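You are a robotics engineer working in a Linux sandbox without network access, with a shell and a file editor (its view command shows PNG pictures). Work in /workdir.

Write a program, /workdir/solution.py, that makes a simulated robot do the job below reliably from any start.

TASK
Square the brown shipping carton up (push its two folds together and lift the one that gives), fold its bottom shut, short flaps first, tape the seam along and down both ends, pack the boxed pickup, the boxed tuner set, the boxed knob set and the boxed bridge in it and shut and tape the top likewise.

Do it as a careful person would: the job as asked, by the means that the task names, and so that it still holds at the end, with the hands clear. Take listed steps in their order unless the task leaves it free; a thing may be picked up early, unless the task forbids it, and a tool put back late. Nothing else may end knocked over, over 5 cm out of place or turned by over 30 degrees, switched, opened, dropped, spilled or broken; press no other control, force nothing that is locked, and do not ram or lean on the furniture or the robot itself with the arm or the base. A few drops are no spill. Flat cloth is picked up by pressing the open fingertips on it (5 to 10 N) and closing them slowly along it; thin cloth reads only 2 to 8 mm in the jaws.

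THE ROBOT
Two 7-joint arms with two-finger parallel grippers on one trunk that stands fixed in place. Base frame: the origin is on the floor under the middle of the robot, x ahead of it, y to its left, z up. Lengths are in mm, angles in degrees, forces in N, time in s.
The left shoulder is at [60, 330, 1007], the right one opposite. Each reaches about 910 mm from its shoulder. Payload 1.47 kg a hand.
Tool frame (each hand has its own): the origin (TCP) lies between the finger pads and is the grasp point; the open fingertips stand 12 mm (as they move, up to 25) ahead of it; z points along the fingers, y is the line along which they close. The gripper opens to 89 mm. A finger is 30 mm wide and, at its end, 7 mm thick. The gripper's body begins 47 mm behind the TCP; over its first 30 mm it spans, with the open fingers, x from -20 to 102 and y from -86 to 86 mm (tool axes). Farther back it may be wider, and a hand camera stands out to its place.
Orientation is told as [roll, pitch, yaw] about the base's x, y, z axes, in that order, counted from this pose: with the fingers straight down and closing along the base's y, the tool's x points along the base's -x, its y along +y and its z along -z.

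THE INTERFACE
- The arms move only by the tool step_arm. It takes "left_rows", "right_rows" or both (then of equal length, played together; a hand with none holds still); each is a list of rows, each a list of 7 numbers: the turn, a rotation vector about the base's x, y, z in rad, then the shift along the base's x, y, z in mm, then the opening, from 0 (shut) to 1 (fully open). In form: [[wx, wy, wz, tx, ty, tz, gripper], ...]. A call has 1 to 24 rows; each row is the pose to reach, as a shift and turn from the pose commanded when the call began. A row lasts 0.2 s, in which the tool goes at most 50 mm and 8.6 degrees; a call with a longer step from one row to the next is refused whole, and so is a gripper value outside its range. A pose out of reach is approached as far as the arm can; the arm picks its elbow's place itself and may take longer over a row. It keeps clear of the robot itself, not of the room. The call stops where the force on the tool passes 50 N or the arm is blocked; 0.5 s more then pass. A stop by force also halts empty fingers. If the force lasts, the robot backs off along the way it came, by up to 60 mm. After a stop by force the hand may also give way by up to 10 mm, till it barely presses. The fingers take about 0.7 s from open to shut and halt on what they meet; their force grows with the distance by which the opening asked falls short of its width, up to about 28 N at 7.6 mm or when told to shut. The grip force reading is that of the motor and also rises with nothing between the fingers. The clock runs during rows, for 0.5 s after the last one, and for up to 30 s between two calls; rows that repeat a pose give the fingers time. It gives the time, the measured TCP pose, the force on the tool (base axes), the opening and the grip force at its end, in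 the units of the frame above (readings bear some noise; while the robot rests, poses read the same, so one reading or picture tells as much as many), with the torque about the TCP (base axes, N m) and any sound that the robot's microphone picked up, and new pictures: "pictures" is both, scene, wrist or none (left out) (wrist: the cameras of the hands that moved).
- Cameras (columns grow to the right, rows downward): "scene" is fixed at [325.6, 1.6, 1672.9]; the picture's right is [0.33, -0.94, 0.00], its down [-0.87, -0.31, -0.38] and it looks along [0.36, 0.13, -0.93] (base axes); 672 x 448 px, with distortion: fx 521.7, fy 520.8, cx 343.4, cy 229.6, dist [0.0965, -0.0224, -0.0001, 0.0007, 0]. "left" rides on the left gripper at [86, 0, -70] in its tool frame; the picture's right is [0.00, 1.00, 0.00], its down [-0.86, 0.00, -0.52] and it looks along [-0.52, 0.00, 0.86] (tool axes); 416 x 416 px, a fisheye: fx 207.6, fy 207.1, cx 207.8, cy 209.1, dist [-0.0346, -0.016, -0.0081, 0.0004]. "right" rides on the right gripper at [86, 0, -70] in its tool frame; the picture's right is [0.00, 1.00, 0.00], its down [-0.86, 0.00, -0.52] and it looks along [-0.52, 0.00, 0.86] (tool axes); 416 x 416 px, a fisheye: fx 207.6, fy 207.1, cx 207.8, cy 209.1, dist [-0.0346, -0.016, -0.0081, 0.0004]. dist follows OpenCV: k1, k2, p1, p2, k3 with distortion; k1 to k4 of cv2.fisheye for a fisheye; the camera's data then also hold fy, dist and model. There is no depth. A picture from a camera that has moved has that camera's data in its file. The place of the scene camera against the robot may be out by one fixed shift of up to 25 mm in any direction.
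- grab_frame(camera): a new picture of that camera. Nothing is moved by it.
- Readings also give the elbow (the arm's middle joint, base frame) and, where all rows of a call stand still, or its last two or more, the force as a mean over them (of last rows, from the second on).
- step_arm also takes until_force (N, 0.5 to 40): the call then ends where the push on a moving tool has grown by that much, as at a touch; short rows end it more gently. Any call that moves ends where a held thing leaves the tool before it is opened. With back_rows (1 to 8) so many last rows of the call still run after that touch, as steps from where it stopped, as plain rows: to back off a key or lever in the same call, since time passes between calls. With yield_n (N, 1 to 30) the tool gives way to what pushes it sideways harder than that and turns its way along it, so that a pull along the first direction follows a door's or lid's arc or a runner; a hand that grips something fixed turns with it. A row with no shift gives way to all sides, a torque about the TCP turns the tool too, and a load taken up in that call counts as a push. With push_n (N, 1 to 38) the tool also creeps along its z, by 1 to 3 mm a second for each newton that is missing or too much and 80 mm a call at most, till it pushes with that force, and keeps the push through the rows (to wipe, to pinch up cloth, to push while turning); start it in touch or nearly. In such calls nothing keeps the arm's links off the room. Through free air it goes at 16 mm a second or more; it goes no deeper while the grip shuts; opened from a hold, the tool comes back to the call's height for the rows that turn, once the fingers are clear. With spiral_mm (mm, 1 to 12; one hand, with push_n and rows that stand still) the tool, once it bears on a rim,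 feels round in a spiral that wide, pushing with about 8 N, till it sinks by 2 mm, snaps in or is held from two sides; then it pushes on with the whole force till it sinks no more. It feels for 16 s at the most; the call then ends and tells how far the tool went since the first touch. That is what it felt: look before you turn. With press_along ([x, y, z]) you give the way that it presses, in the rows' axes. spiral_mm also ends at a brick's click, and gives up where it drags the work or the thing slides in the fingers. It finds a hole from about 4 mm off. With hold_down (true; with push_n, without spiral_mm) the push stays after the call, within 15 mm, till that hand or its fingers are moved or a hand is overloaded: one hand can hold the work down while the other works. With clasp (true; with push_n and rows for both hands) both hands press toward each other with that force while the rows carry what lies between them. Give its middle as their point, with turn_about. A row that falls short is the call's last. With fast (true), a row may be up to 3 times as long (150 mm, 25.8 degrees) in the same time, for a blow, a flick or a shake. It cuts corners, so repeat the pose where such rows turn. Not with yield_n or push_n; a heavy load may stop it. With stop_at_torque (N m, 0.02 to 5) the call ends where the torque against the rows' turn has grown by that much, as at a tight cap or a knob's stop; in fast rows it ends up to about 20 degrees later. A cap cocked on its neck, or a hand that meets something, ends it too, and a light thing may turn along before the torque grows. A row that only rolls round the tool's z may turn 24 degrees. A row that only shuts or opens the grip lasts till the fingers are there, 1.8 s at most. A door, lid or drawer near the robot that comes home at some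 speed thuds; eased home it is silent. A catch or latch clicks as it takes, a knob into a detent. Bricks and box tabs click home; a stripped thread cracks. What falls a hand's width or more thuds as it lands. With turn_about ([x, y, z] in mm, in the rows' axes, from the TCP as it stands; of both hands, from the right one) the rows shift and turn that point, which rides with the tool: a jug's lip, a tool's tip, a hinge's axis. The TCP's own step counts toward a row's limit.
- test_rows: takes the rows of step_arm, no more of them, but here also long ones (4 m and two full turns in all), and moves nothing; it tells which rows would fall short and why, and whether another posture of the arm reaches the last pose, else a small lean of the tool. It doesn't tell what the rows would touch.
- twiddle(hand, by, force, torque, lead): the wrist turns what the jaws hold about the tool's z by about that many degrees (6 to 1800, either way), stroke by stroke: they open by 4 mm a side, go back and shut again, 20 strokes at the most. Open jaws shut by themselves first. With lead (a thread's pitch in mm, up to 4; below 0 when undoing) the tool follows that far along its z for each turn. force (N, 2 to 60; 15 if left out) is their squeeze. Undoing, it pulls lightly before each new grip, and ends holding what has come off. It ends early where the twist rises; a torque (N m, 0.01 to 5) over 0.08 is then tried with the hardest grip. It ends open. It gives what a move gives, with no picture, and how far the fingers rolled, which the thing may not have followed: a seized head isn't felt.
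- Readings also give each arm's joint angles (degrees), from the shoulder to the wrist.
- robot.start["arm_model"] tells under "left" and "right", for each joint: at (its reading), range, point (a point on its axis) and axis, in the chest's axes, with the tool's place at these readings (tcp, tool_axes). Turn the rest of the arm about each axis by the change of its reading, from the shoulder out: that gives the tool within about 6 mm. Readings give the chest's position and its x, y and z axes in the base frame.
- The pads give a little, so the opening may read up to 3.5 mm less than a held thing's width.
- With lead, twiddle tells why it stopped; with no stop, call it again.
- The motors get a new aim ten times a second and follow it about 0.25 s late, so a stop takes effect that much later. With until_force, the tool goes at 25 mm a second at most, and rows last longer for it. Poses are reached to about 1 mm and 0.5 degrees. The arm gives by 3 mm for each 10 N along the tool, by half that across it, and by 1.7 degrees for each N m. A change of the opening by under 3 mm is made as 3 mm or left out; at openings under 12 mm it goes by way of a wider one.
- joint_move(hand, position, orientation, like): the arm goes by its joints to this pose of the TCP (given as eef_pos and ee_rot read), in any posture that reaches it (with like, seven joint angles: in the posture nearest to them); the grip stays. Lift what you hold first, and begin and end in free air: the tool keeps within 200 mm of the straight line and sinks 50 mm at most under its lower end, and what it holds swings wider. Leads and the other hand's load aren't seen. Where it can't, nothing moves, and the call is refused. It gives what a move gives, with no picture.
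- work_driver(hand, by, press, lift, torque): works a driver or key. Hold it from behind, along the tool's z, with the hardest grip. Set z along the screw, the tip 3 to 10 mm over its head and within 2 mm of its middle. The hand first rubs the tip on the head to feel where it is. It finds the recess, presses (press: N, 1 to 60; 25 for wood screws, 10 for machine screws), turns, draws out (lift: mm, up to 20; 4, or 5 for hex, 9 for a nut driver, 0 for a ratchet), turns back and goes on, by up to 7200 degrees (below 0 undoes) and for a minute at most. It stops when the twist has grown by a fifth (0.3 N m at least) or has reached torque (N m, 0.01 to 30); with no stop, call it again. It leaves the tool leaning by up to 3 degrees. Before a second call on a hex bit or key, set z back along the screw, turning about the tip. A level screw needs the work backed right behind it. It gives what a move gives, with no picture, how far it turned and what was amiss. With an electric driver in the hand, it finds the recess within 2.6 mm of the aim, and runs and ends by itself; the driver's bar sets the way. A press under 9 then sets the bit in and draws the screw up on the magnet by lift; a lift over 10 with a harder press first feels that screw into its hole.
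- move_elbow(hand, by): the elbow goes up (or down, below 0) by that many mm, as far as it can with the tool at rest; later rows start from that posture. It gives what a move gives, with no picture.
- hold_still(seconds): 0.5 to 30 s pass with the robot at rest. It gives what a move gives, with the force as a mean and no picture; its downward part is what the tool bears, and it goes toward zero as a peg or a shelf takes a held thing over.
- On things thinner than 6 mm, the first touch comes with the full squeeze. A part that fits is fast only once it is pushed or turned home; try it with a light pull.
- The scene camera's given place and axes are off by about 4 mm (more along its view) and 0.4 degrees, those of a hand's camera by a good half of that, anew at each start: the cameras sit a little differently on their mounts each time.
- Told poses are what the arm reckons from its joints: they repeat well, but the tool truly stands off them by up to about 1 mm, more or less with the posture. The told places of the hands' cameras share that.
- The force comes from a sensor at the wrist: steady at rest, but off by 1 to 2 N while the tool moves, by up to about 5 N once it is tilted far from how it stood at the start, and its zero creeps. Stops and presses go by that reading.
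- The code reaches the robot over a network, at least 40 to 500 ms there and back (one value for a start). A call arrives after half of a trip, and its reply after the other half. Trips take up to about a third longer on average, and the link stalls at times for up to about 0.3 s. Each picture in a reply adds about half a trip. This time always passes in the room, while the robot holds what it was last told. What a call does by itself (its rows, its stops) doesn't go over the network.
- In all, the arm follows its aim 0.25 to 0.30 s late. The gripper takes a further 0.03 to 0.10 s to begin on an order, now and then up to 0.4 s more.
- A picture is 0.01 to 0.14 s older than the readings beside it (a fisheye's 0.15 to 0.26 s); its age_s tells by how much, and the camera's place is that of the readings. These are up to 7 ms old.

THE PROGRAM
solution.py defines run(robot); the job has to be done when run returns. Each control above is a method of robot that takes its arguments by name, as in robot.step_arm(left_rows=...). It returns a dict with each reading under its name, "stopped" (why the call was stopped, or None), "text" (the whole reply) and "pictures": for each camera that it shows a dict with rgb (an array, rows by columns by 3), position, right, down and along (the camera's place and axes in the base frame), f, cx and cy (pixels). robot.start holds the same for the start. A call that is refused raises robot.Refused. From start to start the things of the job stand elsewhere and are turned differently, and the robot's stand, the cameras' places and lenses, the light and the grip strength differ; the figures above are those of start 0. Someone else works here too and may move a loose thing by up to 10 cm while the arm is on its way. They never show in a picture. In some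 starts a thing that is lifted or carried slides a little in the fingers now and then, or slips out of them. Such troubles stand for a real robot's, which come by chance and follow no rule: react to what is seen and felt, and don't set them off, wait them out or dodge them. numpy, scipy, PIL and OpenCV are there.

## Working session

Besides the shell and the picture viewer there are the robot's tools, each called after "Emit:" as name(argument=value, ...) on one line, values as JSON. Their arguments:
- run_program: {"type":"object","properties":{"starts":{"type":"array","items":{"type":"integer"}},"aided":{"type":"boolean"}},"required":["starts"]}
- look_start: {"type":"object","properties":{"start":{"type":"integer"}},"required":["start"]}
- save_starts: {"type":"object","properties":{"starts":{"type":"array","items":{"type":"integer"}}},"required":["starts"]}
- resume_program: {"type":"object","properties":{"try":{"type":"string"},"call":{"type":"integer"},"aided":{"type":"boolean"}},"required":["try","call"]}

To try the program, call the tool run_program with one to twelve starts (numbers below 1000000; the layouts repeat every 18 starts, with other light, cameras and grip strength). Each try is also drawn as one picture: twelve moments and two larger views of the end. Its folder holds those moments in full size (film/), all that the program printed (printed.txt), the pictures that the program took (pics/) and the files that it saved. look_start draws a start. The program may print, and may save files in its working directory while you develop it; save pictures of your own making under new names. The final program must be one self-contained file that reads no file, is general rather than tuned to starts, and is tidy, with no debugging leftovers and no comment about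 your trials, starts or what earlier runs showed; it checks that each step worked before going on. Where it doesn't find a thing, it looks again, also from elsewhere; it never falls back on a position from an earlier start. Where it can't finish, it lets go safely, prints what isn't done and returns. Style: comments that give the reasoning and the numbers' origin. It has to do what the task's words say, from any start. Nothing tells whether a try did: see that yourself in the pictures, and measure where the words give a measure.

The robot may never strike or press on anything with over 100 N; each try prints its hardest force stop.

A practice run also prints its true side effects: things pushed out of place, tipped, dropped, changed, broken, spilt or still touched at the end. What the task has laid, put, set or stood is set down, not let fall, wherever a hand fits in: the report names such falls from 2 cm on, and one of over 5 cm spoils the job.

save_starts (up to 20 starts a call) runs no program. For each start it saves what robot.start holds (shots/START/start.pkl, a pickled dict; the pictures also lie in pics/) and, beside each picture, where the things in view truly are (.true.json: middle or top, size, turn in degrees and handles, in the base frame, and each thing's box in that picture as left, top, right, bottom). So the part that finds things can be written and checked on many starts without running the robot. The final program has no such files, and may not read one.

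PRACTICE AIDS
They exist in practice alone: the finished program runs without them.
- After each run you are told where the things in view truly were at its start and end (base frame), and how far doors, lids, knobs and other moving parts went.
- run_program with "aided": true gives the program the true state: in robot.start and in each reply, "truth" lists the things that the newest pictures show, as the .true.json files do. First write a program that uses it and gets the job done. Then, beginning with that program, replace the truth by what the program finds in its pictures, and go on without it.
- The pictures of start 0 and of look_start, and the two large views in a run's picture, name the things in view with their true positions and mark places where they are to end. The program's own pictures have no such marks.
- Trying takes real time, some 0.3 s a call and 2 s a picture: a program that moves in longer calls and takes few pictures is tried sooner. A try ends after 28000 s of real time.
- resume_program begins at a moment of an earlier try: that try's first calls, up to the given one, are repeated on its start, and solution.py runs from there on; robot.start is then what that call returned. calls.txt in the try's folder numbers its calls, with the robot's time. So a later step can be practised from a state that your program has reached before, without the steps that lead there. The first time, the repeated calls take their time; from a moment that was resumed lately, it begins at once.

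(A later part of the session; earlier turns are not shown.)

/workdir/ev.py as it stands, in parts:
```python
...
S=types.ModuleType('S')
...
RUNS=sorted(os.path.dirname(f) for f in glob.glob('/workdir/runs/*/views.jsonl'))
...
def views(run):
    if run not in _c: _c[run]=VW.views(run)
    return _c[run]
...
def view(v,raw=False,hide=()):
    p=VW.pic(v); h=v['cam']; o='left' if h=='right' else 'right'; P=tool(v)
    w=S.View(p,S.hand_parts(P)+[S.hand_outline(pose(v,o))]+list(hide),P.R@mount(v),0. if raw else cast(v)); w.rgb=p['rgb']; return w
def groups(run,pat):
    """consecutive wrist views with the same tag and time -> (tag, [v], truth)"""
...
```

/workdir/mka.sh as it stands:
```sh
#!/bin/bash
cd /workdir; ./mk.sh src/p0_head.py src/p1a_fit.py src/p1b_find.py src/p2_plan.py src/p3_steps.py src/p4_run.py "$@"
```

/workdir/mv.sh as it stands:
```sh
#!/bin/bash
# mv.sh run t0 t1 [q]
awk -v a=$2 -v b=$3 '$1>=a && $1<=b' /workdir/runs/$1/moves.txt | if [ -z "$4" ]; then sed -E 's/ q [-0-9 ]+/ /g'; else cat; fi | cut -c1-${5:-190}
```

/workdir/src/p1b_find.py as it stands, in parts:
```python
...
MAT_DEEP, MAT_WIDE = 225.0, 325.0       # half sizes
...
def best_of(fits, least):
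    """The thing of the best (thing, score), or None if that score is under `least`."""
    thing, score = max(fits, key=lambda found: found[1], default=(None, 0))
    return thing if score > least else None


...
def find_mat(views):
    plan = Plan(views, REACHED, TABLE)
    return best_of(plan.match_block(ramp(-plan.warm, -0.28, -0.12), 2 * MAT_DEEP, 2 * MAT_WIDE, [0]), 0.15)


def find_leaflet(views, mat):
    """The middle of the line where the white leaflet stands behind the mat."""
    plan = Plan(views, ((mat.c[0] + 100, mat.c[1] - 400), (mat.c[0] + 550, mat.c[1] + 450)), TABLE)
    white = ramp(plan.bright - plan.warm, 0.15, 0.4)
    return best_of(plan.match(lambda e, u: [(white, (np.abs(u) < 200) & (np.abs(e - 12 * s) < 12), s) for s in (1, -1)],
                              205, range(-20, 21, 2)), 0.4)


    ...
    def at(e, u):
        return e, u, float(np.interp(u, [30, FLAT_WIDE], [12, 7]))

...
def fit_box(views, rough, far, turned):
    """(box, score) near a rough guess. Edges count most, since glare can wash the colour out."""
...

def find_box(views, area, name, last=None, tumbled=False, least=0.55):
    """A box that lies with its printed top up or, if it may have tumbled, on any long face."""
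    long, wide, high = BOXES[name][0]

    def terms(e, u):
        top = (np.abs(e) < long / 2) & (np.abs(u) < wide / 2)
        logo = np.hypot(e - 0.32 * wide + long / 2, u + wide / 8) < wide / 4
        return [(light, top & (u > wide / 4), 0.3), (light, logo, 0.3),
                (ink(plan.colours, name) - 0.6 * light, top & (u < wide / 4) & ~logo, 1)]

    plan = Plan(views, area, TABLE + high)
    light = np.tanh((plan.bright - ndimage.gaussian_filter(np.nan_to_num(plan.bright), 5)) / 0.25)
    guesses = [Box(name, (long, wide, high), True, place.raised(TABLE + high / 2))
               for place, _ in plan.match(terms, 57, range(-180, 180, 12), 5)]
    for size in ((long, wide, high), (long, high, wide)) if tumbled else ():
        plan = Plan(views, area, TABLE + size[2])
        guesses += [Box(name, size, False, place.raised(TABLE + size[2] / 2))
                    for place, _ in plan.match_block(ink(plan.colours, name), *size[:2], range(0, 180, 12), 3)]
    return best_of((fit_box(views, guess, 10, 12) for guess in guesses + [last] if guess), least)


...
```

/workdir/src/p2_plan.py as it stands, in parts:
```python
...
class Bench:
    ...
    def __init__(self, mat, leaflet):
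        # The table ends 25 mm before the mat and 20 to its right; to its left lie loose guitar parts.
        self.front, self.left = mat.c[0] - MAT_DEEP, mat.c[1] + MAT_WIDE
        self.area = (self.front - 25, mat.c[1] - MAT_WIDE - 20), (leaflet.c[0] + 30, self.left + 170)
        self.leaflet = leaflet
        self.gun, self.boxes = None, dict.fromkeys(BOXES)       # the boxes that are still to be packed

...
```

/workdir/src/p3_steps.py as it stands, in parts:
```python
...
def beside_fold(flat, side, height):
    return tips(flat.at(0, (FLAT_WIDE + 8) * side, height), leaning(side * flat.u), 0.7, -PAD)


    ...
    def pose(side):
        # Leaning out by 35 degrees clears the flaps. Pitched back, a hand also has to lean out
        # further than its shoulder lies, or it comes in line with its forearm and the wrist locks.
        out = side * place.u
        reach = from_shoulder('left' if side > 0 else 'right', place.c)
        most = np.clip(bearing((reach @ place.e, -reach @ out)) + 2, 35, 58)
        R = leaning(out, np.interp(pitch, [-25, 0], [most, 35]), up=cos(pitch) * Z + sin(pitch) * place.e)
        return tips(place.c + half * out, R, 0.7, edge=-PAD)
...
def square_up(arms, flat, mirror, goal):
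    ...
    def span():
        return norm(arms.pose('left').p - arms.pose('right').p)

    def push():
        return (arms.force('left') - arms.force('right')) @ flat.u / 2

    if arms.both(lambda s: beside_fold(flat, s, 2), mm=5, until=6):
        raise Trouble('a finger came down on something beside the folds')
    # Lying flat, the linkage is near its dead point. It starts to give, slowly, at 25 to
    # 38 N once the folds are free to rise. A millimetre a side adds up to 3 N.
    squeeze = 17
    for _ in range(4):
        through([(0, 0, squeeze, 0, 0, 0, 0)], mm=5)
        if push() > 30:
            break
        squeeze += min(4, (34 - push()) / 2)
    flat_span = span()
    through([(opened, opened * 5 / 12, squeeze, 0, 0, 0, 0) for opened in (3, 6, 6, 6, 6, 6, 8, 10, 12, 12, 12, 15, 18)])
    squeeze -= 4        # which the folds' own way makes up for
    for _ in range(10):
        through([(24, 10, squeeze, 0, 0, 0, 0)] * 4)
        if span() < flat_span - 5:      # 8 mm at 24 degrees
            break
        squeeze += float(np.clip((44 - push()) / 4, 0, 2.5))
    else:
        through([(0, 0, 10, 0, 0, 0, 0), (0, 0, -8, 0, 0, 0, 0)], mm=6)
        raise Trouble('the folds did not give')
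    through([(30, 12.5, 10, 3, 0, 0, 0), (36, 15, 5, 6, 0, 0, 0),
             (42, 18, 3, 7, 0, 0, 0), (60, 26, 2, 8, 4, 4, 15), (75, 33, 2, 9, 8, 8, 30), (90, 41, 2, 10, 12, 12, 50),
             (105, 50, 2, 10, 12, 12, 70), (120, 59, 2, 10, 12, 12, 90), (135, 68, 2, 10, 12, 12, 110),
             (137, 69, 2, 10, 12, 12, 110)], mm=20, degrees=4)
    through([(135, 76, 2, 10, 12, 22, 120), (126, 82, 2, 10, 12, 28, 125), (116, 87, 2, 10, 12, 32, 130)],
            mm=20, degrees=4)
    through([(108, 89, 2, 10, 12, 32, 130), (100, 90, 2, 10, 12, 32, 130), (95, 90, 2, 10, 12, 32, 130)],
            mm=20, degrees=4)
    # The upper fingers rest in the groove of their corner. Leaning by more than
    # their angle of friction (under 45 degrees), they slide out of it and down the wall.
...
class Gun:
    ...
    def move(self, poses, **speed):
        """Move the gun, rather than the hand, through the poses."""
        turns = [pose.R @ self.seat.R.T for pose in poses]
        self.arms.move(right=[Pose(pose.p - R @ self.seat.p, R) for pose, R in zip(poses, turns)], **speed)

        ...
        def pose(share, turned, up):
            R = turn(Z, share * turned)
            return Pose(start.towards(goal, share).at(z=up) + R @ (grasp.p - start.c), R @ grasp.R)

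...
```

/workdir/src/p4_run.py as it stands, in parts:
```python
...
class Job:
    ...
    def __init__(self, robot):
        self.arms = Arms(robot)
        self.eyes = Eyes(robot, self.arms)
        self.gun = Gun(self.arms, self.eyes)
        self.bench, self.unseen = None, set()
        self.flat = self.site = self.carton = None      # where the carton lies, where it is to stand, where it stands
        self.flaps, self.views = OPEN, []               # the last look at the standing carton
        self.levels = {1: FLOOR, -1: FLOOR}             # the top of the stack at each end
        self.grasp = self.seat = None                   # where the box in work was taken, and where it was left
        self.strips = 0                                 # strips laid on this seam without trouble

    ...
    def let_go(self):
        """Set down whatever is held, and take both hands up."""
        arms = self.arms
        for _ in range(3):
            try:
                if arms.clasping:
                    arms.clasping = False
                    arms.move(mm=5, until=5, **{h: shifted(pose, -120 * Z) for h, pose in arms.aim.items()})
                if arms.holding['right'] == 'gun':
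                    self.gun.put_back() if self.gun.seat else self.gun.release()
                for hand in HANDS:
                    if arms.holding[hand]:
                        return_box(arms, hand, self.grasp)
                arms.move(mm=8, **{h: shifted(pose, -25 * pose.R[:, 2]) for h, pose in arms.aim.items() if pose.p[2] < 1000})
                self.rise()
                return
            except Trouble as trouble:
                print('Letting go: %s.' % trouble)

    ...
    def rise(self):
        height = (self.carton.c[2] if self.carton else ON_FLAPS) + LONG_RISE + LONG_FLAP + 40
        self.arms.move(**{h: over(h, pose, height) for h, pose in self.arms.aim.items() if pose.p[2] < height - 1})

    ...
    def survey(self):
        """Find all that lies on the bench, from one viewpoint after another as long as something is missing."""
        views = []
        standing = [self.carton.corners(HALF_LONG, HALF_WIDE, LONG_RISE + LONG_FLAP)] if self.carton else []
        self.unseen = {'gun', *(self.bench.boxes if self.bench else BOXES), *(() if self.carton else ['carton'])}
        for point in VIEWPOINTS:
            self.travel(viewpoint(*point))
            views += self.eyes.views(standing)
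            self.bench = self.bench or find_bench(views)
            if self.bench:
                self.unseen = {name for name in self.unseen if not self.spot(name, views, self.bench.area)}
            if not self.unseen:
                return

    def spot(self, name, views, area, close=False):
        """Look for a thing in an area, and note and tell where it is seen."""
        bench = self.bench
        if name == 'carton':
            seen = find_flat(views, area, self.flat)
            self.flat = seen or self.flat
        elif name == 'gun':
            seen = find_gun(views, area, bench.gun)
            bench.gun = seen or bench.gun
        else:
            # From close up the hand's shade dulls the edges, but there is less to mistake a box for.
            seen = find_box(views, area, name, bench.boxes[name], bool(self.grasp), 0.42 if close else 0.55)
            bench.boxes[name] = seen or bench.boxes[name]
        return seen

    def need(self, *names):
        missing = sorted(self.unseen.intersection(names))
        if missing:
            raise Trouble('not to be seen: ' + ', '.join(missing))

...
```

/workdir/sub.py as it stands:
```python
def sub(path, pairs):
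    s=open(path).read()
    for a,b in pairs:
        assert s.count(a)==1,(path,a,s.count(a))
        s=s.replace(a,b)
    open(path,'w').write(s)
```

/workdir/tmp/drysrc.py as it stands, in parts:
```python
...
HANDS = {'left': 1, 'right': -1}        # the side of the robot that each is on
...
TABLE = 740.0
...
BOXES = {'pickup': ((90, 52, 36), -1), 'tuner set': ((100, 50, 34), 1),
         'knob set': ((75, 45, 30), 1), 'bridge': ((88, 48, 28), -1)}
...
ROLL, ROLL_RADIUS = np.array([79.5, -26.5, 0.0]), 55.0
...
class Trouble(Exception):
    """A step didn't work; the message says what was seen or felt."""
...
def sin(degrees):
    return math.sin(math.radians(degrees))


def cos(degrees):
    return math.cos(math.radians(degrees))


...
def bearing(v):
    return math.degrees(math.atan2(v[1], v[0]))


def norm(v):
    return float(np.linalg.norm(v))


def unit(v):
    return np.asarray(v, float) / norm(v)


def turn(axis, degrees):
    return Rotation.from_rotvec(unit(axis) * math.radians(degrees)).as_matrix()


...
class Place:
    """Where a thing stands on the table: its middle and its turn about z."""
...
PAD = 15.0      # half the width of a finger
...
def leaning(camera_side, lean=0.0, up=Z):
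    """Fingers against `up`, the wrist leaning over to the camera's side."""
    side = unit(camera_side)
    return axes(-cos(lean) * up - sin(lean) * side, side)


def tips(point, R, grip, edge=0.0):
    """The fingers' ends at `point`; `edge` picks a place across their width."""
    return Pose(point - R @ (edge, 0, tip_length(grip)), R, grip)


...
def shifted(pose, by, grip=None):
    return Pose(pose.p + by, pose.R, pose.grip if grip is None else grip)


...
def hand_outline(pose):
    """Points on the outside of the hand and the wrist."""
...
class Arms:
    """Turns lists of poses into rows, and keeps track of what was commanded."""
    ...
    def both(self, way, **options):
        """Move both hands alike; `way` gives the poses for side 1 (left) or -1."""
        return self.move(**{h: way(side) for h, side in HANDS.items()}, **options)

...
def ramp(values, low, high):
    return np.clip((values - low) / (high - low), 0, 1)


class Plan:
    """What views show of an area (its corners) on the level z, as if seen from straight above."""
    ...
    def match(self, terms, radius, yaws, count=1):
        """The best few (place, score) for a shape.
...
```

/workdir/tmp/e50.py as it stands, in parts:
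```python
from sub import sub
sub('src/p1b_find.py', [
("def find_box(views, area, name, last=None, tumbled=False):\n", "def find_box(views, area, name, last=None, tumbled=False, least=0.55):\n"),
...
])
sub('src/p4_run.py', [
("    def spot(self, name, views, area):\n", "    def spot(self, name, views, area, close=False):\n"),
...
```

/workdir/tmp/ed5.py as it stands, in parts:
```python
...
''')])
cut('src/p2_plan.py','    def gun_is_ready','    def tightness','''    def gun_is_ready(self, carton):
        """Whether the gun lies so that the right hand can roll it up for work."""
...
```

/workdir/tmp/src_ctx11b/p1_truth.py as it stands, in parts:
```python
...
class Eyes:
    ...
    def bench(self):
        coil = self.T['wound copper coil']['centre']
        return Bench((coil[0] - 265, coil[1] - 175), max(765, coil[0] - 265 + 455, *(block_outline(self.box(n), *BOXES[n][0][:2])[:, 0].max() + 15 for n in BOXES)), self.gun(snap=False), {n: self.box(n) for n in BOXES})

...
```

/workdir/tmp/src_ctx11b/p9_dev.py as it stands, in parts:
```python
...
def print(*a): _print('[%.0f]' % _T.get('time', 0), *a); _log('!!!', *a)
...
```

```bash
cd /workdir && cat > tmp/t50.py <<'EOF'
from ev import *
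run='/workdir/runs/051_start8'
G=groups(run,'wake.survey')
ws=[view(v) for v in G[0][1]]
mat=S.find_mat(ws); print('mat',mat)
plan = S.Plan(ws, ((mat.c[0] + 100, mat.c[1] - 400), (mat.c[0] + 550, mat.c[1] + 450)), S.TABLE)
white = S.ramp(plan.bright - plan.warm, 0.15, 0.4)
print(plan.match(lambda e, u: [(white, (np.abs(u) < 200) & (np.abs(e - 12 * s) < 12), s) for s in (1, -1)],205, range(-20, 21, 2),4))
for g in G:
    if 'carton leaflet' in g[2]: print(g[2]['carton leaflet']); break
ims=[Image.fromarray(w.rgb) for w in ws]+[Image.fromarray(np.uint8(np.nan_to_num(white)*255)[::-1,::-1]).convert('RGB').resize((568,302))]
W=Image.new('RGB',(416*2+568,416))
x=0
for im in ims: W.paste(im,(x,0)); x+=im.width
W.save('tmp/a.png')
EOF
./py tmp/t50.py; grep -n "" runs/051_start6/calls.txt | sed -n 18,32p | cut -c1-120
```

```text
mat (615, -50) turned 0
[((715, -189) turned 0, 0.7833365201950073), ((715, -120) turned 0, 0.7443557381629944), ((859, -12) turned 0, 0.6785286664962769), ((859, 42) turned 0, 0.6661202907562256)]
{'name': 'carton leaflet', 'centre': [954.0, -20.0, 873.0], 'size': [420.0, 193.0, 265.0], 'yaw': -90.0, 'tilt': 0, 'foot_top_z': [740.0, 1005.0]}
18:18 39.5 s grab_frame
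19:19 40.0 s grab_frame
20:20 48.5 s step_arm
21:21 48.7 s grab_frame
22:22 49.1 s grab_frame
23:23 51.5 s step_arm
24:24 53.1 s step_arm
25:25 55.0 s step_arm
26:26 58.5 s step_arm
27:27 60.0 s step_arm
28:28 61.6 s step_arm
29:29 63.4 s step_arm
30:30 65.0 s step_arm
31:31 67.0 s step_arm
32:32 68.6 s step_arm
```

View /workdir/tmp/a.png

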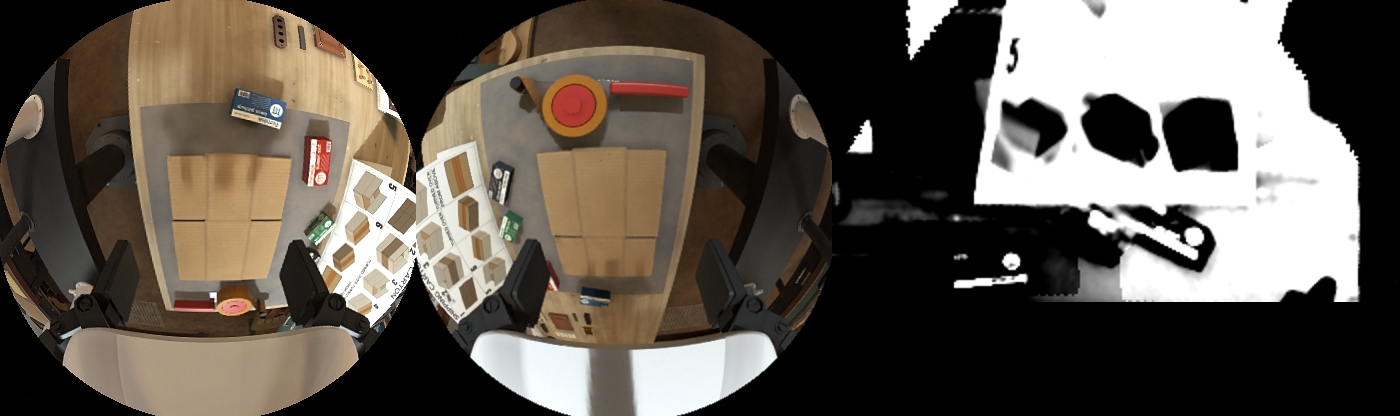

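```bash
cd /workdir && cat > tmp/t51.py <<'EOF'
from ev import *
seen=set()
for run in RUNS:
    G=groups(run,'wake.survey')
    if not G: continue
    k=run.split('_')[-1]
    if k in seen: continue
    seen.add(k)
    ws=[view(v) for v in G[0][1]]
    mat=S.find_mat(ws)
    T={}
    for v in views(run): T={**v['T'],**T}
    t=T.get('carton leaflet')
    tp=t and S.Place(*(np.array(t['centre'])-95*(S.turn(S.Z,t['yaw']+90)@S.X)),t['yaw']+90)
    old=S.find_leaflet(ws,mat)
    area=((mat.c[0] + 130, mat.c[1] - 400), (mat.c[0] + 550, mat.c[1] + 450))
    ps=[S.Plan([w],area,S.TABLE) for w in ws]
    white=np.fmin(*[S.ramp(p.bright - p.warm, 0.15, 0.4) for p in ps])-0.5
    new=ps[0].match(lambda e, u: [(white, (np.abs(u) < 200) & (np.abs(e - 12 * s) < 12), s) for s in (1, -1)],205, range(-20, 21, 2),8)
    far=[s for p,s in new if tp and abs((p.c-tp.c)@tp.e)>25]
    f=lambda p: p and tp and '%+.0f %+.0f'%((p.c-tp.c)@tp.e,p.yaw-tp.yaw)
    print(k,'foot-mat',tp and round(tp.c[0]-mat.c[0]),'old',f(old),'new',f(new[0][0]),round(new[0][1],2),'false',far and round(far[0],2))
EOF
./py tmp/t51.py 2>&1 | grep -v Warn
```

```text
Traceback (most recent call last):
  File "/workdir/tmp/t51.py", line 4, in <module>
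    G=groups(run,'wake.survey')
  File "/workdir/ev.py", line 41, in groups
    for v in views(run):
             ~~~~~^^^^^
  File "/workdir/ev.py", line 13, in views
    if run not in _c: _c[run]=VW.views(run)
                              ~~~~~~~~^^^^^
  File "/workdir/views.py", line 8, in views
    assert v['cam'] in p,(v['cam'],p)
           ^^^^^^^^^^^^^
AssertionError: ('right', '/workdir/runs/034_start13/pics/111_left.png')
```

```bash
cd /workdir && sed -i 's/^for run in RUNS:/for run in [r for r in RUNS if int(r.split("\/")[-1][:3])>=44][::-1]:/' tmp/t51.py && ./py tmp/t51.py 2>&1 | grep -v Warn
```

```text
start8 foot-mat 244 old -144 +0 new +0 +0 0.78 false 0.57
start7 foot-mat 265 old +0 +0 new +0 +0 0.67 false 0.54
start6 foot-mat None old None new None 0.96 false []
start3 foot-mat 296 old +2 +0 new +2 +0 0.98 false 0.6
start17 foot-mat 288 old +4 +0 new +4 +0 0.97 false 0.61
start16 foot-mat 199 old +3 +1 new +6 -1 0.75 false 0.59
start14 foot-mat 289 old +4 +0 new +4 +0 0.9 false 0.58
start13 foot-mat 280 old +3 +1 new +4 +1 0.93 false 0.54
start9 foot-mat 230 old +2 +0 new +2 +0 0.9 false 0.6
start2 foot-mat 295 old -0 +0 new -0 +0 0.93 false 0.53
start11 foot-mat None old None new None 0.8 false []
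start10 foot-mat None old None new None 0.92 false []
Traceback (most recent call last):
  File "/workdir/tmp/t51.py", line 4, in <module>
    G=groups(run,'wake.survey')
  File "/workdir/ev.py", line 41, in groups
    for v in views(run):
             ~~~~~^^^^^
  File "/workdir/ev.py", line 13, in views
    if run not in _c: _c[run]=VW.views(run)
                              ~~~~~~~~^^^^^
  File "/workdir/views.py", line 8, in views
    assert v['cam'] in p,(v['cam'],p)
           ^^^^^^^^^^^^^
AssertionError: ('left', '/workdir/runs/048_start9/pics/007_right.png')
```

```bash
cd /workdir && cat > tmp/t51.py <<'EOF'
from ev import *
import warnings; warnings.simplefilter('ignore')
seen=set()
for run in [r for r in RUNS if int(r.split("/")[-1][:3]) in (44,46,51)][::-1]:
    try: G=groups(run,'wake.survey')
    except AssertionError: continue
    if not G: continue
    k=run.split('_')[-1]
    if k in seen: continue
    seen.add(k)
    ws=[view(v) for v in G[0][1]]
    mat=S.find_mat(ws)
    T={}
    for v in views(run): T={**v['T'],**T}
    t=T.get('carton leaflet')
    if not t: continue
    tp=t and S.Place(*(np.array(t['centre'])-95*(S.turn(S.Z,t['yaw']+90)@S.X)),t['yaw']+90)
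    area=((mat.c[0] + 60, mat.c[1] - 400), (mat.c[0] + 550, mat.c[1] + 450))
    ps=[S.Plan([w],area,S.TABLE) for w in ws]
    white=np.fmin(*[S.ramp(p.bright - p.warm, 0.15, 0.4) for p in ps])-0.5
    o=''
    for terms in (lambda e, u: [(white, (np.abs(u) < 200) & (np.abs(e - 12 * s) < 12), s) for s in (1, -1)],
                  lambda e, u: [(white, (np.abs(u) < 200) & (np.abs(e - 12) < 12), 1),(white, (np.abs(u) < 200) & (np.abs(e + 12) < 12), -.5),(white, (np.abs(u) < 200) & (np.abs(e + 60) < 40), -.5)],
                  lambda e, u: [(white, (np.abs(u) < 200) & (np.abs(e - 12) < 12), 1),(white, (np.abs(u) < 200) & (np.abs(e + 50) < 50), -1)]):
        new=ps[0].match(terms,225, range(-20, 21, 2),12)
        far=[s for p,s in new if abs((p.c-tp.c)@tp.e)>25]
        o+=' | %+.0f %+.0f %.2f false %s'%((new[0][0].c-tp.c)@tp.e,new[0][0].yaw-tp.yaw,new[0][1],far and round(far[0],2))
    print(k,round(tp.c[0]-mat.c[0]),o)
EOF
./py tmp/t51.py 2>&1 | grep -v Warn
```

```text
start8 244  | +2 +0 0.77 false 0.57 | +2 +0 0.73 false 0.66 | +173 +0 0.75 false 0.75
start7 265  | -1 +0 0.66 false 0.54 | +2 +0 0.64 false 0.64 | +179 +0 0.71 false 0.71
start3 296  | +1 +0 0.98 false 0.6 | +1 +0 0.98 false 0.66 | +4 +0 0.98 false 0.73
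start17 288  | +6 +0 0.98 false 0.61 | +6 +0 0.98 false 0.7 | +6 +0 0.98 false 0.79
start16 199  | +5 -1 0.74 false 0.6 | +5 -1 0.83 false 0.67 | +5 -1 0.89 false 0.72
start14 289  | +5 +0 0.90 false 0.57 | +7 -2 0.91 false 0.69 | +8 -2 0.92 false 0.79
start13 280  | +5 +1 0.93 false 0.54 | +5 +1 0.94 false 0.62 | +6 +1 0.96 false 0.66
start9 230  | +4 +0 0.88 false 0.6 | +4 +0 0.87 false 0.66 | +4 +0 0.86 false 0.72
start5 285  | +4 +0 0.94 false 0.42 | +5 +0 0.92 false 0.4 | +6 +0 0.91 false 0.48
start4 256  | +2 +0 0.92 false 0.55 | +3 +0 0.88 false 0.61 | +3 +0 0.86 false 0.67
start2 295  | -0 +0 0.92 false 0.52 | +1 +0 0.91 false 0.56 | +1 +0 0.91 false 0.62
start12 301  | +4 -1 0.94 false 0.62 | +5 -1 0.94 false 0.69 | +7 -1 0.94 false 0.75
start10 280  | +7 -1 0.92 false 0.41 | +7 -1 0.93 false 0.53 | +8 -1 0.94 false 0.63
start1 281  | +6 +0 0.93 false 0.6 | +7 +0 0.91 false 0.68 | +9 +0 0.92 false 0.74
start15 277  | +2 +0 0.93 false 0.62 | +3 +0 0.91 false 0.68 | +4 +0 0.90 false 0.73
start11 261  | -3 +0 0.80 false 0.52 | -2 +0 0.72 false 0.57 | -2 +0 0.68 false 0.62
start0 246  | +6 +0 0.97 false 0.61 | +6 +0 0.97 false 0.7 | +6 +0 0.96 false 0.77
```

```bash
cd /workdir && cat > tmp/e51.py <<'EOF'
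from sub import sub
sub('src/p1b_find.py', [
('''    plan = Plan(views, ((mat.c[0] + 100, mat.c[1] - 400), (mat.c[0] + 550, mat.c[1] + 450)), TABLE)
    white = ramp(plan.bright - plan.warm, 0.15, 0.4)
    return best_of(plan.match(lambda e, u: [(white, (np.abs(u) < 200) & (np.abs(e - 12 * s) < 12), s) for s in (1, -1)],
                              205, range(-20, 21, 2)), 0.4)
''', '''    plans = [Plan([view], (mat.at(100, -400)[:2], mat.at(390, 450)[:2]), TABLE) for view in views]
    # Glare is white too, but not from every side.
    white = np.fmin.reduce([ramp(plan.bright - plan.warm, 0.15, 0.4) for plan in plans]) - 0.5
    return best_of(plans[0].match(lambda e, u: [(white, (np.abs(u) < 200) & (np.abs(e - 12 * s) < 12), s) for s in (1, -1)],
                                  205, range(-20, 21, 2)), 0.5)
'''),
("def find_box(views, area, name, last=None, tumbled=False, least=0.55):\n", "def find_box(views, area, name, gun, last=None, tumbled=False, least=0.55):\n"),
("    return best_of((fit_box(views, guess, 10, 12) for guess in guesses + [last] if guess), least)\n",
 "    # The gun's red roll and round hub look much like a box's print.\n"
 "    guesses = [guess for guess in guesses if not gun or norm((guess.c - gun.at(ROLL[0], -ROLL[1]))[:2]) > ROLL_RADIUS + 15]\n"
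 "    return best_of((fit_box(views, guess, 10, 12) for guess in guesses + [last] if guess), least)\n"),
])
sub('src/p2_plan.py', [
("(leaflet.c[0] + 30, self.left + 170)", "(max(leaflet.c[0], mat.c[0] + MAT_DEEP) + 30, self.left + 170)"),
])
sub('src/p4_run.py', [
("find_box(views, area, name, bench.boxes[name], bool", "find_box(views, area, name, bench.gun, bench.boxes[name], bool"),
('''        self.unseen = {'gun', *(self.bench.boxes if self.bench else BOXES), *(() if self.carton else ['carton'])}
''', '''        self.unseen = ['gun', *(self.bench.boxes if self.bench else BOXES), *(() if self.carton else ['carton'])]
'''),
("self.unseen = {name for name in self.unseen if not self.spot(name, views, self.bench.area)}", "self.unseen = [name for name in self.unseen if not self.spot(name, views, self.bench.area)]"),
("self.bench, self.unseen = None, set()", "self.bench, self.unseen = None, []"),
("missing = sorted(self.unseen.intersection(names))", "missing = [name for name in names if name in self.unseen]"),
])
EOF
./py tmp/e51.py; grep -n "tuner set" runs/051_start8/dev.txt runs/051_start6/dev.txt | cut -c1-150; grep -h "box " runs/05[01]*/dev.txt runs/04[46]*/dev.txt | grep "err" | awk '{for(i=1;i<=NF;i++) if($i=="err"){ if ($(i+1)>6||$(i+1)<-6||$(i+2)>6||$(i+2)<-6) print }}' | cut -c1-150
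```

```text
runs/051_start8/dev.txt:2:16 wake.survey.spot box tuner set (598, -266) turned 8 [0.59, 0.54, 0.53] err -424.1 +192.4 -87.7 t0.5
runs/051_start8/dev.txt:13:!!! Stopped: not to be seen: bridge, knob set. Not done: square the carton up; fold the short bottom flaps; fold the long b
runs/051_start6/dev.txt:1:15 wake.survey.spot box tuner set (725, -38) turned 145 [0.77, 0.56, 0.55] err -0.9 +0.5 -0.9 t0.5
runs/051_start6/dev.txt:9:39 _ach.square.survey.spot box tuner set (725, -37) turned 145 [0.77, 0.77, 0.55] err -0.6 +0.2 -0.9 t0.5
runs/051_start6/dev.txt:17:69 _ach.survey.spot box tuner set (547, -350) turned -13 [0.57, 0.55, 0.55] err -27.4 +358.9 -159.0 t0.5
runs/051_start6/dev.txt:35:102 _ach.survey.spot box tuner set (549, -344) turned -12 [0.6, 0.59, 0.55] err -26.0 +352.7 -158.3 t0.5
runs/051_start6/dev.txt:51:126 _ach.survey.spot box tuner set (549, -344) turned -11 [0.6, 0.56, 0.55] err -25.5 +353.2 -156.8 t0.5
runs/051_start6/dev.txt:67:150 _ach.survey.spot box tuner set (549, -342) turned -12 [0.59, 0.58, 0.55] err -25.1 +351.4 -158.3 t0.5
runs/051_start6/dev.txt:83:176 _ach.survey.spot box tuner set (549, -344) turned -12 [0.59, 0.55, 0.55] err -25.8 +352.4 -158.3 t0.5
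runs/051_start6/dev.txt:99:203 _ach.survey.spot box tuner set (549, -342) turned -12 [0.58, 0.55, 0.55] err -24.8 +351.5 -158.3 t0.5
runs/051_start6/dev.txt:114:!!! Stopped: five tries to square the carton up failed. Not done: square the carton up; fold the short bottom flaps; fold 
69 _ach.survey.spot box tuner set (547, -350) turned -13 [0.57, 0.55, 0.55] err -27.4 +358.9 -159.0 t0.5
102 _ach.survey.spot box tuner set (549, -344) turned -12 [0.6, 0.59, 0.55] err -26.0 +352.7 -158.3 t0.5
126 _ach.survey.spot box tuner set (549, -344) turned -11 [0.6, 0.56, 0.55] err -25.5 +353.2 -156.8 t0.5
150 _ach.survey.spot box tuner set (549, -342) turned -12 [0.59, 0.58, 0.55] err -25.1 +351.4 -158.3 t0.5
176 _ach.survey.spot box tuner set (549, -344) turned -12 [0.59, 0.55, 0.55] err -25.8 +352.4 -158.3 t0.5
203 _ach.survey.spot box tuner set (549, -342) turned -12 [0.58, 0.55, 0.55] err -24.8 +351.5 -158.3 t0.5
16 wake.survey.spot box tuner set (598, -266) turned 8 [0.59, 0.54, 0.53] err -424.1 +192.4 -87.7 t0.5
```

```bash
cd /workdir && cat > tmp/e52.py <<'EOF'
from sub import sub
sub('src/p3_steps.py', [
('''    # Lying flat, the linkage is near its dead point. It starts to give, slowly, at 25 to
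    # 38 N once the folds are free to rise. A millimetre a side adds up to 3 N.
    squeeze = 17
    for _ in range(4):
        through([(0, 0, squeeze, 0, 0, 0, 0)], mm=5)
        if push() > 30:
            break
        squeeze += min(4, (34 - push()) / 2)
    flat_span = span()
    through([(opened, opened * 5 / 12, squeeze, 0, 0, 0, 0) for opened in (3, 6, 6, 6, 6, 6, 8, 10, 12, 12, 12, 15, 18)])
    squeeze -= 4        # which the folds' own way makes up for
    for _ in range(10):
        through([(24, 10, squeeze, 0, 0, 0, 0)] * 4)
        if span() < flat_span - 5:      # 8 mm at 24 degrees
            break
        squeeze += float(np.clip((44 - push()) / 4, 0, 2.5))
    else:
        through([(0, 0, 10, 0, 0, 0, 0), (0, 0, -8, 0, 0, 0, 0)], mm=6)
        raise Trouble('the folds did not give')
    through([(30, 12.5, 10, 3, 0, 0, 0), (36, 15, 5, 6, 0, 0, 0),
''', '''    # Lying flat, the linkage is near its dead point. It starts to give, slowly, at 25 to 38 N
    # once the folds are free to rise. If it only comes up as a plank, it is laid down and
    # taken afresh: pushed harder in the air, it would snap open and hit the table.
    arms.clasping = True
    for force in (32, 36, 28, 39):
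        squeeze = 17
        for _ in range(5):
            through([(0, 0, squeeze, 0, 0, 0, 0)], mm=5)
            if push() > force - 1.5:
                break
            squeeze += min(4, (force + 2 - push()) / 2)     # a millimetre a side adds about 2 N
        flat_span = span()
        through([(opened, opened * 5 / 12, squeeze, 0, 0, 0, 0) for opened in (3, 6, 6, 6, 6, 6, 8, 10, 12, 12, 12, 15, 18)])
        if span() < flat_span - 2.2:        # half of what 18 degrees make
            break
        through([(0, 0, give, 0, 0, 0, 0) for give in (10, -6)], mm=6)
    else:
        raise Trouble('the folds did not give')
    through([(24, 10, squeeze - 4, 0, 0, 0, 0)] * 4)
    through([(30, 12.5, 10, 3, 0, 0, 0), (36, 15, 5, 6, 0, 0, 0),
'''),
])
sub('src/p4_run.py', [
('''                if arms.clasping:
                    arms.clasping = False
                    arms.move(mm=5, until=5, **{h: shifted(pose, -120 * Z) for h, pose in arms.aim.items()})
''', '''                if arms.clasping:
                    arms.clasping = False
                    lowest = min(hand_outline(pose)[:, 2].min() for pose in arms.aim.values())
                    arms.move(mm=5, until=5, **{h: shifted(pose, min(0, TABLE + 3 - lowest) * Z) for h, pose in arms.aim.items()})
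                    apart = 25 * unit((arms.aim['left'].p - arms.aim['right'].p) * (1, 1, 0))
                    arms.move(mm=6, **{h: shifted(arms.aim[h], side * apart) for h, side in HANDS.items()})
'''),
])
EOF
./py tmp/e52.py
cat > src/x5.py <<'EOF'


def run(robot):
    arms = Arms(robot)
    L, R = arms.pose('left').p, arms.pose('right').p
    flat = Place(*((L + R) / 2)[:2], TABLE, bearing(L - R) - 90); u = flat.u
    def folds(opened, tilt, squeeze, up):
        crease = flat.c + (- 30) * u + 3 * Z
        give = 3 * min(1, opened / 60) - squeeze
        long = crease + 210 * (cos(tilt) * u + sin(tilt) * Z) + give * u + up * Z
        short = crease + 150 * (sin(opened - tilt) * Z - cos(opened - tilt) * u) - give * u + up * Z
        return {1: tips(long, leaning(u, 0), 0.7, -PAD), -1: tips(short, leaning(-u, 0), 0.7, -PAD)}
    def through(stages, **speed): arms.both(lambda s: [folds(*stage)[s] for stage in stages], **speed)
    def span(): return norm(arms.pose('left').p - arms.pose('right').p)
    def push(): return (arms.force('left') - arms.force('right')) @ flat.u / 2
    def fz(): return '%.1f/%.1f' % (arms.force('left')[2], arms.force('right')[2])
    arms.both(lambda s: beside_fold(flat, s, 2), mm=5, until=6)
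    for force in (30, 30, 30, 36, 30, 26, 30, 39, 30, 22):
        squeeze = 17 if force > 26 else 10
        for _ in range(5):
            through([(0, 0, squeeze, 0)], mm=5)
            if push() > force - 1.5: break
            squeeze += min(4, (force + 2 - push()) / 2)
        s0 = span(); o = 'F%.1f s%.1f %s' % (push(), s0, fz())
        for part in ((3, 6, 6, 6, 6), (8, 10, 12, 12)):
            through([(a, a * 5 / 12, squeeze, 0) for a in part])
            o += ' | F%.1f ds%.1f %s' % (push(), span() - s0, fz())
        print(o)
        through([(0, 0, 10, 0), (0, 0, -6, 0)], mm=6)
EOF
./mka.sh src/p9_dev.py src/x5.py
```

```text
built
```

Emit:
resume_program(try="051_start6", call=23, aided=true)

```text
start 6: the program ran to its end; ended at 132 s after 46 calls; force stops 0; side effects: none; picture: runs/052_start6/film.png
truly, at the start (base frame, mm): boxed pickup middle [739.0, 90.0, 758.0], turned -115.0 degrees; brown shipping carton inside top [494.0, -46.0, 818.0], turned -94.0 degrees; boxed tuner set middle [725.0, -37.0, 757.0], turned 146.0 degrees; boxed knob set middle [533.0, 135.0, 755.0], turned 20.0 degrees; boxed bridge middle [752.0, -172.0, 754.0], turned 93.0 degrees; red tape gun middle [518.0, -377.0, 769.0], turned 5.0 degrees; brown shipping carton back wall middle [527.0, -199.0, 751.0], turned to 178.0 degrees (shut 90.0, open 0.0); brown shipping carton back top flap middle [616.0, -206.0, 751.0], turned to 0.0 degrees (shut 90.0, open 0.0); brown shipping carton back bottom flap middle [439.0, -192.0, 751.0], turned to 0.0 degrees (shut 90.0, open 0.0); brown shipping carton front top flap middle [627.0, -56.0, 742.0], turned to 0.0 degrees (shut 90.0, open 0.0); brown shipping carton left wall middle [541.0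, -19.0, 748.0], turned to 2.0 degrees (shut 90.0, open 0.0); brown shipping carton left top flap middle [626.0, -26.0, 748.0], turned to 0.0 degrees (shut 90.0, open 0.0); brown shipping carton front bottom flap middle [450.0, -43.0, 742.0], turned to 0.0 degrees (shut 90.0, open 0.0); brown shipping carton left bottom flap middle [456.0, -13.0, 748.0], turned to 0.0 degrees (shut 90.0, open 0.0); wound copper coil middle [605.0, 350.0, 746.0], turned -90.0 degrees; carton leaflet middle [935.0, -130.0, 873.0], turned -85.0 degrees
truly, at the end (base frame, mm): boxed pickup middle [739.0, 90.0, 758.0], turned -115.0 degrees; brown shipping carton inside top [383.0, -29.0, 818.0], turned -90.0 degrees; boxed tuner set middle [725.0, -37.0, 757.0], turned 146.0 degrees; boxed knob set middle [533.0, 135.0, 755.0], turned 20.0 degrees; boxed bridge middle [752.0, -172.0, 754.0], turned 93.0 degrees; brown shipping carton left wall middle [428.0, 1.0, 748.0], turned to 2.0 degrees (shut 90.0, open 0.0); brown shipping carton right wall middle [428.0, -209.0, 744.0], turned to 2.0 degrees (shut 90.0, open 0.0); brown shipping carton left top flap middle [513.0, 1.0, 748.0], turned to 0.0 degrees (shut 90.0, open 0.0); brown shipping carton back wall middle [428.0, -179.0, 751.0], turned to 178.0 degrees (shut 90.0, open 0.0); brown shipping carton right top flap middle [513.0, -209.0, 744.0], turned to 0.0 degrees (shut 90.0, open 0.0); red tape gun middle [518.0, -377.0, 769.0], turned 5.0 degrees; brown shipping carton left bottom flap middle [343.0, 1.0, 748.0], turned to 0.0 degrees (shut 90.0, open 0.0); brown shipping carton right bottom flap middle [343.0, -209.0, 744.0], turned to 0.1 degrees (shut 90.0, open 0.0); brown shipping carton back top flap middle [517.0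, -179.0, 751.0], turned to 0.0 degrees (shut 90.0, open 0.0); brown shipping carton front top flap middle [516.0, -29.0, 742.0], turned to 0.2 degrees (shut 90.0, open 0.0); brown shipping carton back bottom flap middle [339.0, -179.0, 751.0], turned to 0.0 degrees (shut 90.0, open 0.0)
truly, parts that move: brown shipping carton back wall turns from 90 (shut) to 0 (open) degrees: 178 at the start, 167.4 to 178 on the way, 178 at the end; brown shipping carton back top flap turns from 90 (shut) to 0 (open) degrees: 0 at the start, 0 to 0 on the way, 0 at the end; brown shipping carton back bottom flap turns from 90 (shut) to 0 (open) degrees: 0 at the start, 0 to 0 on the way, 0 at the end; brown shipping carton front top flap turns from 90 (shut) to 0 (open) degrees: 0 at the start, 0 to 0.2 on the way, 0.2 at the end; brown shipping carton left wall turns from 90 (shut) to 0 (open) degrees: 2 at the start, 2 to 12.6 on the way, 2 at the end; brown shipping carton left top flap turns from 90 (shut) to 0 (open) degrees: 0 at the start, 0 to 0 on the way, 0 at the end; brown shipping carton front bottom flap turns from 90 (shut) to 0 (open) degrees: 0 at the start, 0 to 0.2 on the way, 0.2 at the end; brown shipping carton left bottom flap turns from 90 (shut) to 0 (open) degrees: 0 at the start, 0 to 0 on the way, 0 at the end
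[0] F32.4 s389.2 7.8/2.6 | F29.8 ds-0.5 -0.5/1.3 | F30.1 ds-1.8 0.5/2.5
[0] F32.1 s389.3 8.2/4.5 | F29.6 ds-0.5 -0.5/0.6 | F29.6 ds-2.0 0.0/2.0
[0] F31.4 s389.3 8.6/4.1 | F29.8 ds-0.1 -0.6/1.0 | F29.1 ds-2.0 0.2/2.3
[0] F37.5 s388.8 12.0/4.7 | F35.5 ds-0.1 -0.7/1.1 | F35.5 ds-1.5 0.1/2.5
[0] F31.0 s389.4 9.2/4.5 | F29.3 ds-0.7 -0.8/0.7 | F29.2 ds-1.9 0.2/2.0
[0] F25.9 s389.4 8.2/3.1 | F24.7 ds-0.3 -1.0/0.1 | F24.9 ds-0.4 -1.0/-0.1
[0] F31.5 s389.1 8.0/4.2 | F28.8 ds-0.3 -0.5/0.8 | F29.1 ds-1.6 0.2/1.8
[0] F38.5 s388.9 10.3/5.1 | F35.7 ds-0.6 -0.7/1.2 | F36.2 ds-1.8 0.5/3.0
[0] F30.8 s389.0 9.8/4.1 | F29.1 ds-0.5 -0.5/0.6 | F28.1 ds-1.6 0.3/1.7
[0] F24.1 s389.3 6.4/3.0 | F21.6 ds-0.2 -0.9/-0.1 | F22.8 ds0.0 -1.1/0.0
```

```bash
cd /workdir && cat > tmp/e53.py <<'EOF'
from sub import sub
sub('src/p3_steps.py', [
("for force in (32, 36, 28, 39):", "for force in (35, 39, 41):"),
("It starts to give, slowly, at 25 to 38 N\n", "It starts to give, slowly, at about 30 N\n"),
("squeeze += min(4, (force + 2 - push()) / 2)", "squeeze += min(4, (force + 1 - push()) / 2)"),
])
EOF
./py tmp/e53.py; grep -v "spot\|flap_angle" runs/051_start14/dev.txt | sed -n '/tape the top/,$p' | cut -c1-150 | head -24; ./mv.sh 051_start14 535 575 | cut -c1-160; echo; grep -A12 '!!!' runs/051_start17/dev.txt | cut -c1-150; ./mv.sh 051_start17 452 470 | cut -c1-200
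```

```text
== tape the top 522.6
526 _ach.tape.look.see carton  ((454, 55) turned -7, [88, 48]) [0.42, 0.3] err +1.2 -2.7 +0.0 z792 tilt90 backB=90 backT=50 frontB=90 frontT=43 leftB=
531 _ach.tape.see carton  ((459, 57) turned -7, [90, 90]) [0.39] err +4.9 -0.2 +0.2 z792 tilt90 backB=90 backT=88 frontB=90 frontT=88 leftB=90 leftT=9
553   seat [ 0.9 -1.3  2.5] [0.76] true [1.2 0.  3.7] 0.6 y-17.6 roller err [-0.3 -1.3 -3.8]
554   seat [ 1.9 -1.3  1.5] [0.77] true [2.2 0.  3.3] 0.3 y-17.6 roller err [-0.4 -1.3 -1.2]
!!! Trying to tape the top: no tape came off the roll.
564   seat [ 1.5 -0.5  2.7] [0.76] true [2.2 0.  3.6] 0.6 y-17.3 roller err [-0.7 -0.5 -2.7]
581 _ach.taped.look.see carton  ((448, 62) turned -8, [88, 48]) [0.43, 0.43, 0.3] err +0.2 -1.9 +1.1 z792 tilt90 backB=90 backT=52 frontB=90 frontT=52
584 _ach.tape.look.see carton  ((448, 61) turned -8, [88, 48]) [0.43, 0.31] err +0.4 -2.4 +1.1 z792 tilt90 backB=90 backT=52 frontB=90 frontT=52 leftB
590 _ach.tape.see carton  ((453, 64) turned -10, [90, 90]) [0.4] err +4.9 +1.2 -0.5 z792 tilt90 backB=90 backT=87 frontB=90 frontT=88 leftB=90 leftT=9
611   seat [ 1.9 -0.8  3.1] [0.76] true [ 1.7 -0.   3.6] 0.9 y-16.8 roller err [ 0.3 -0.8 -4.2]
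612   seat [ 2.1 -1.3  1.3] [0.74] true [2.4 0.  2.6] 0.6 y-17.3 roller err [-0.3 -1.3 -2.2]
624   seat [ 1.3 -1.3  0.6] [0.76] true [1.8 0.  2.7] 1.1 y-17.7 roller err [-0.5 -1.3 -1.5]
655   seat [2.1 0.5 0.6] [0.71] true [2.7 0.  2.3] 0.2 y-16.9 roller err [-0.6  0.5 -2.8]
670 _ach.taped.look.see carton  ((449, 62) turned -9, [90, 90]) [0.37, 0.35] err +0.8 -1.2 +0.4 z792 tilt90 backB=90 backT=90 frontB=90 frontT=90 left
670 _ach.taped tape_shows  True   t0.0
673 _ach.taped tape_shows  True   t0.0
673 _ach.taped tape_shows  True   t0.0
== put the gun back 673.4
535.5 fetch_gun:1911 |r 478 -242 920 F 0.3 -0.5 -0.1 w49/0 
536.3 approach:1794 |r 478 -242 920 F 0.4 -0.4 -0.2 w49/0 
538.1 approach:1794 |r 447 -244 837 F 0.1 -0.4 -0.3 w49/0 
539.4 fetch_gun:1914 |r 447 -245 822 F 0.3 -0.3 0.0 w49/0 
542.0 grasp:1420 |r 447 -246 772 F 0.2 -0.4 -0.3 w49/0 
543.3 grasp:1422 |r 448 -245 772 F 0.2 0.1 0.0 w22/25 
548.7 take:1437 |r 440 -270 905 F 0.4 -1.0 -4.8 w22/25 
549.9 take:1437 |r 434 -258 944 F 0.0 -0.4 -4.1 w22/24 
553.0 tape:1504 |r 645 12 980 F -0.2 -1.0 -4.7 w22/24 
554.2 tape:1508 |r 661 30 970 F 0.1 -0.8 -4.6 w22/25 
556.3 tape:1511 |r 642 33 972 F 3.5 -1.0 -4.1 w22/25 
558.2 tape:1513 |r 635 34 1016 F 3.3 -1.0 -4.6 w22/25 
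559.4 lift_off:1454 |r 652 32 1015 F 0.0 -0.5 -4.4 w22/25 
561.5 lift_off:1460 |r 573 -109 987 F 0.6 -1.4 -4.7 w22/25 
563.8 put_back:1443 |r 434 -259 944 F 0.1 -0.5 -4.4 w22/25 
569.5 put_back:1445 |r 447 -246 773 F 0.2 -1.1 -2.0 w22/25 
570.7 release:1431 |r 447 -246 772 F 0.1 -0.6 0.0 w49/0 
572.1 release:1432 |r 446 -246 893 F 0.2 -0.2 -0.9 w49/0 
573.5 let_go:1722 |l 391 74 879 F 1.7 -0.8 3.2 w89/0 |r 447 -246 917 F 0.1 -0.6 -0.1 w49/0 
574.9 rise:1732 |l 390 76 959 F 0.5 0.3 0.2 w89/0 |r 447 -246 959 F 0.0 -0.6 -0.3 w49/0 

!!! Trying to pack the knob set: the knob set left the left hand.
476 _ach.survey.spot gun  (564, -308) turned 0 [0.76, 0.76] err +0.5 -3.4 +1.0 t0.4
476 _ach.survey.spot box bridge (813, -157) turned 129 [0.71, 0.71, 0.66] err -4.0 +0.1 -0.5 t0.8
476 _ach.survey.spot box knob set (703, 118) turned -6 [0.71, 0.64, 0.57] err -0.8 +2.6 -2.1 t0.7
487 _ach.pack.fetch.approach.spot box knob set (705, 116) turned -4 [0.76, 0.76, 0.73] err +1.0 +0.8 -0.3 t0.3
489 _ach.pack.fetch.approach.spot box knob set (705, 115) turned -5 [0.73, 0.72, 0.71] err +1.2 +0.0 -0.7 t0.3
504 _ach.pack.stow.see carton  ((554, 28) turned -6, [0, 0]) [0.39] err +3.1 -1.8 +0.8 z792 tilt90 backB=90 frontB=90 leftB=90 leftW=88 rightB=90 t0.5
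522 _ach.packed.see carton  ((553, 26) turned -6, [0, 0]) [0.4] err +2.9 -3.3 +0.6 z792 tilt90 backB=90 frontB=90 leftB=90 leftW=88 rightB=90 t0.6
   packed knob set [0.78, 0.64] ('+0.9 +2.8 -0.9', 796.0, 0)
== pack the bridge 522.4
539 _ach.pack.fetch.approach.spot box bridge (813, -154) turned 130 [0.73, 0.72, 0.5] err -1.9 -2.0 +0.3 t0.2
542 _ach.pack.fetch.approach.spot box bridge (811, -155) turned 132 [0.69, 0.68, 0.41] err -1.9 -0.1 +2.0 t0.2
552 _ach.pack.fetch.spot box bridge (802, -131) turned 131 [0.74, 0.51, 0.5] err -3.2 -2.9 +0.7 t0.3
455.6 fetch:1979 |l 752 146 1000 F -0.4 -0.3 0.1 w65/0 
457.3 approach:1794 |l 781 138 889 F -0.4 -0.5 0.1 w65/0 
459.4 approach:1794 |l 785 137 811 F -0.4 -0.3 -0.7 w65/0 
461.2 fetch:1982 |l 783 137 807 F 0.1 -0.4 -0.1 w65/0 
463.4 grasp_box:1576 |l 783 137 778 F -0.3 -0.2 0.1 w65/0 
465.4 grasp_box:1578 |l 783 137 778 F -0.3 -0.1 0.0 w46/16 
468.3 grasp_box:1584 |l 754 146 1000 F -0.1 -0.5 -0.3 w46/16 
```

```bash
cd /workdir && grep -A3 "^468.3" runs/051_start17/moves.txt | cut -c1-260; grep -B1 -A1 "grasp_box:1578" runs/051_start*/moves.txt | grep "1578" | sed 's/ q .*//' | awk '{print $1,$NF}' | sed 's/runs.051_//; s/.moves.txt:[0-9.]*//' | tr '\n' ' '
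```

```text
468.3 grasp_box:1584 |l 754 146 1000 F -0.1 -0.5 -0.3 w46/16 q 15 45 0 50 -0 73 45  
470.5 stow:1997 |l 720 121 1000 F 0.1 -0.1 -0.2 w39/0 q 14 39 7 59 -5 72 8 thud stopped in row 6 (left hand): the held thing left the tool; the commanded p
472.1 let_go:1722 |l 716 121 1024 F -0.2 -0.3 -0.3 w39/0 q 14 38 7 56 -5 75 8  
476.2 travel:1738 |l 520 200 1060 F -0.1 -0.1 -0.2 w89/0 q 19 -0 -3 102 0 78 106 |r 520 -200 1060 F -0.1 0.3 0.4 w89/0 q 7 -0 9 102 0 78 106  
start13 w52/16 start13 w50/16 start13 w44/16 start13 w48/16 start14 w52/12 start14 w50/12 start14 w45/12 start14 w48/12 start16 w51/14 start16 w52/19 start16 w46/16 start16 w48/17 start17 w52/12 start17 w52/20 start17 w46/16 start17 w44/12 start17 w50/17 start3 w51/17 start3 w50/26 start3 w44/18 start3 w48/23 start7 w51/16 start7 w51/20 start7 w45/16 start7 w47/16 
```

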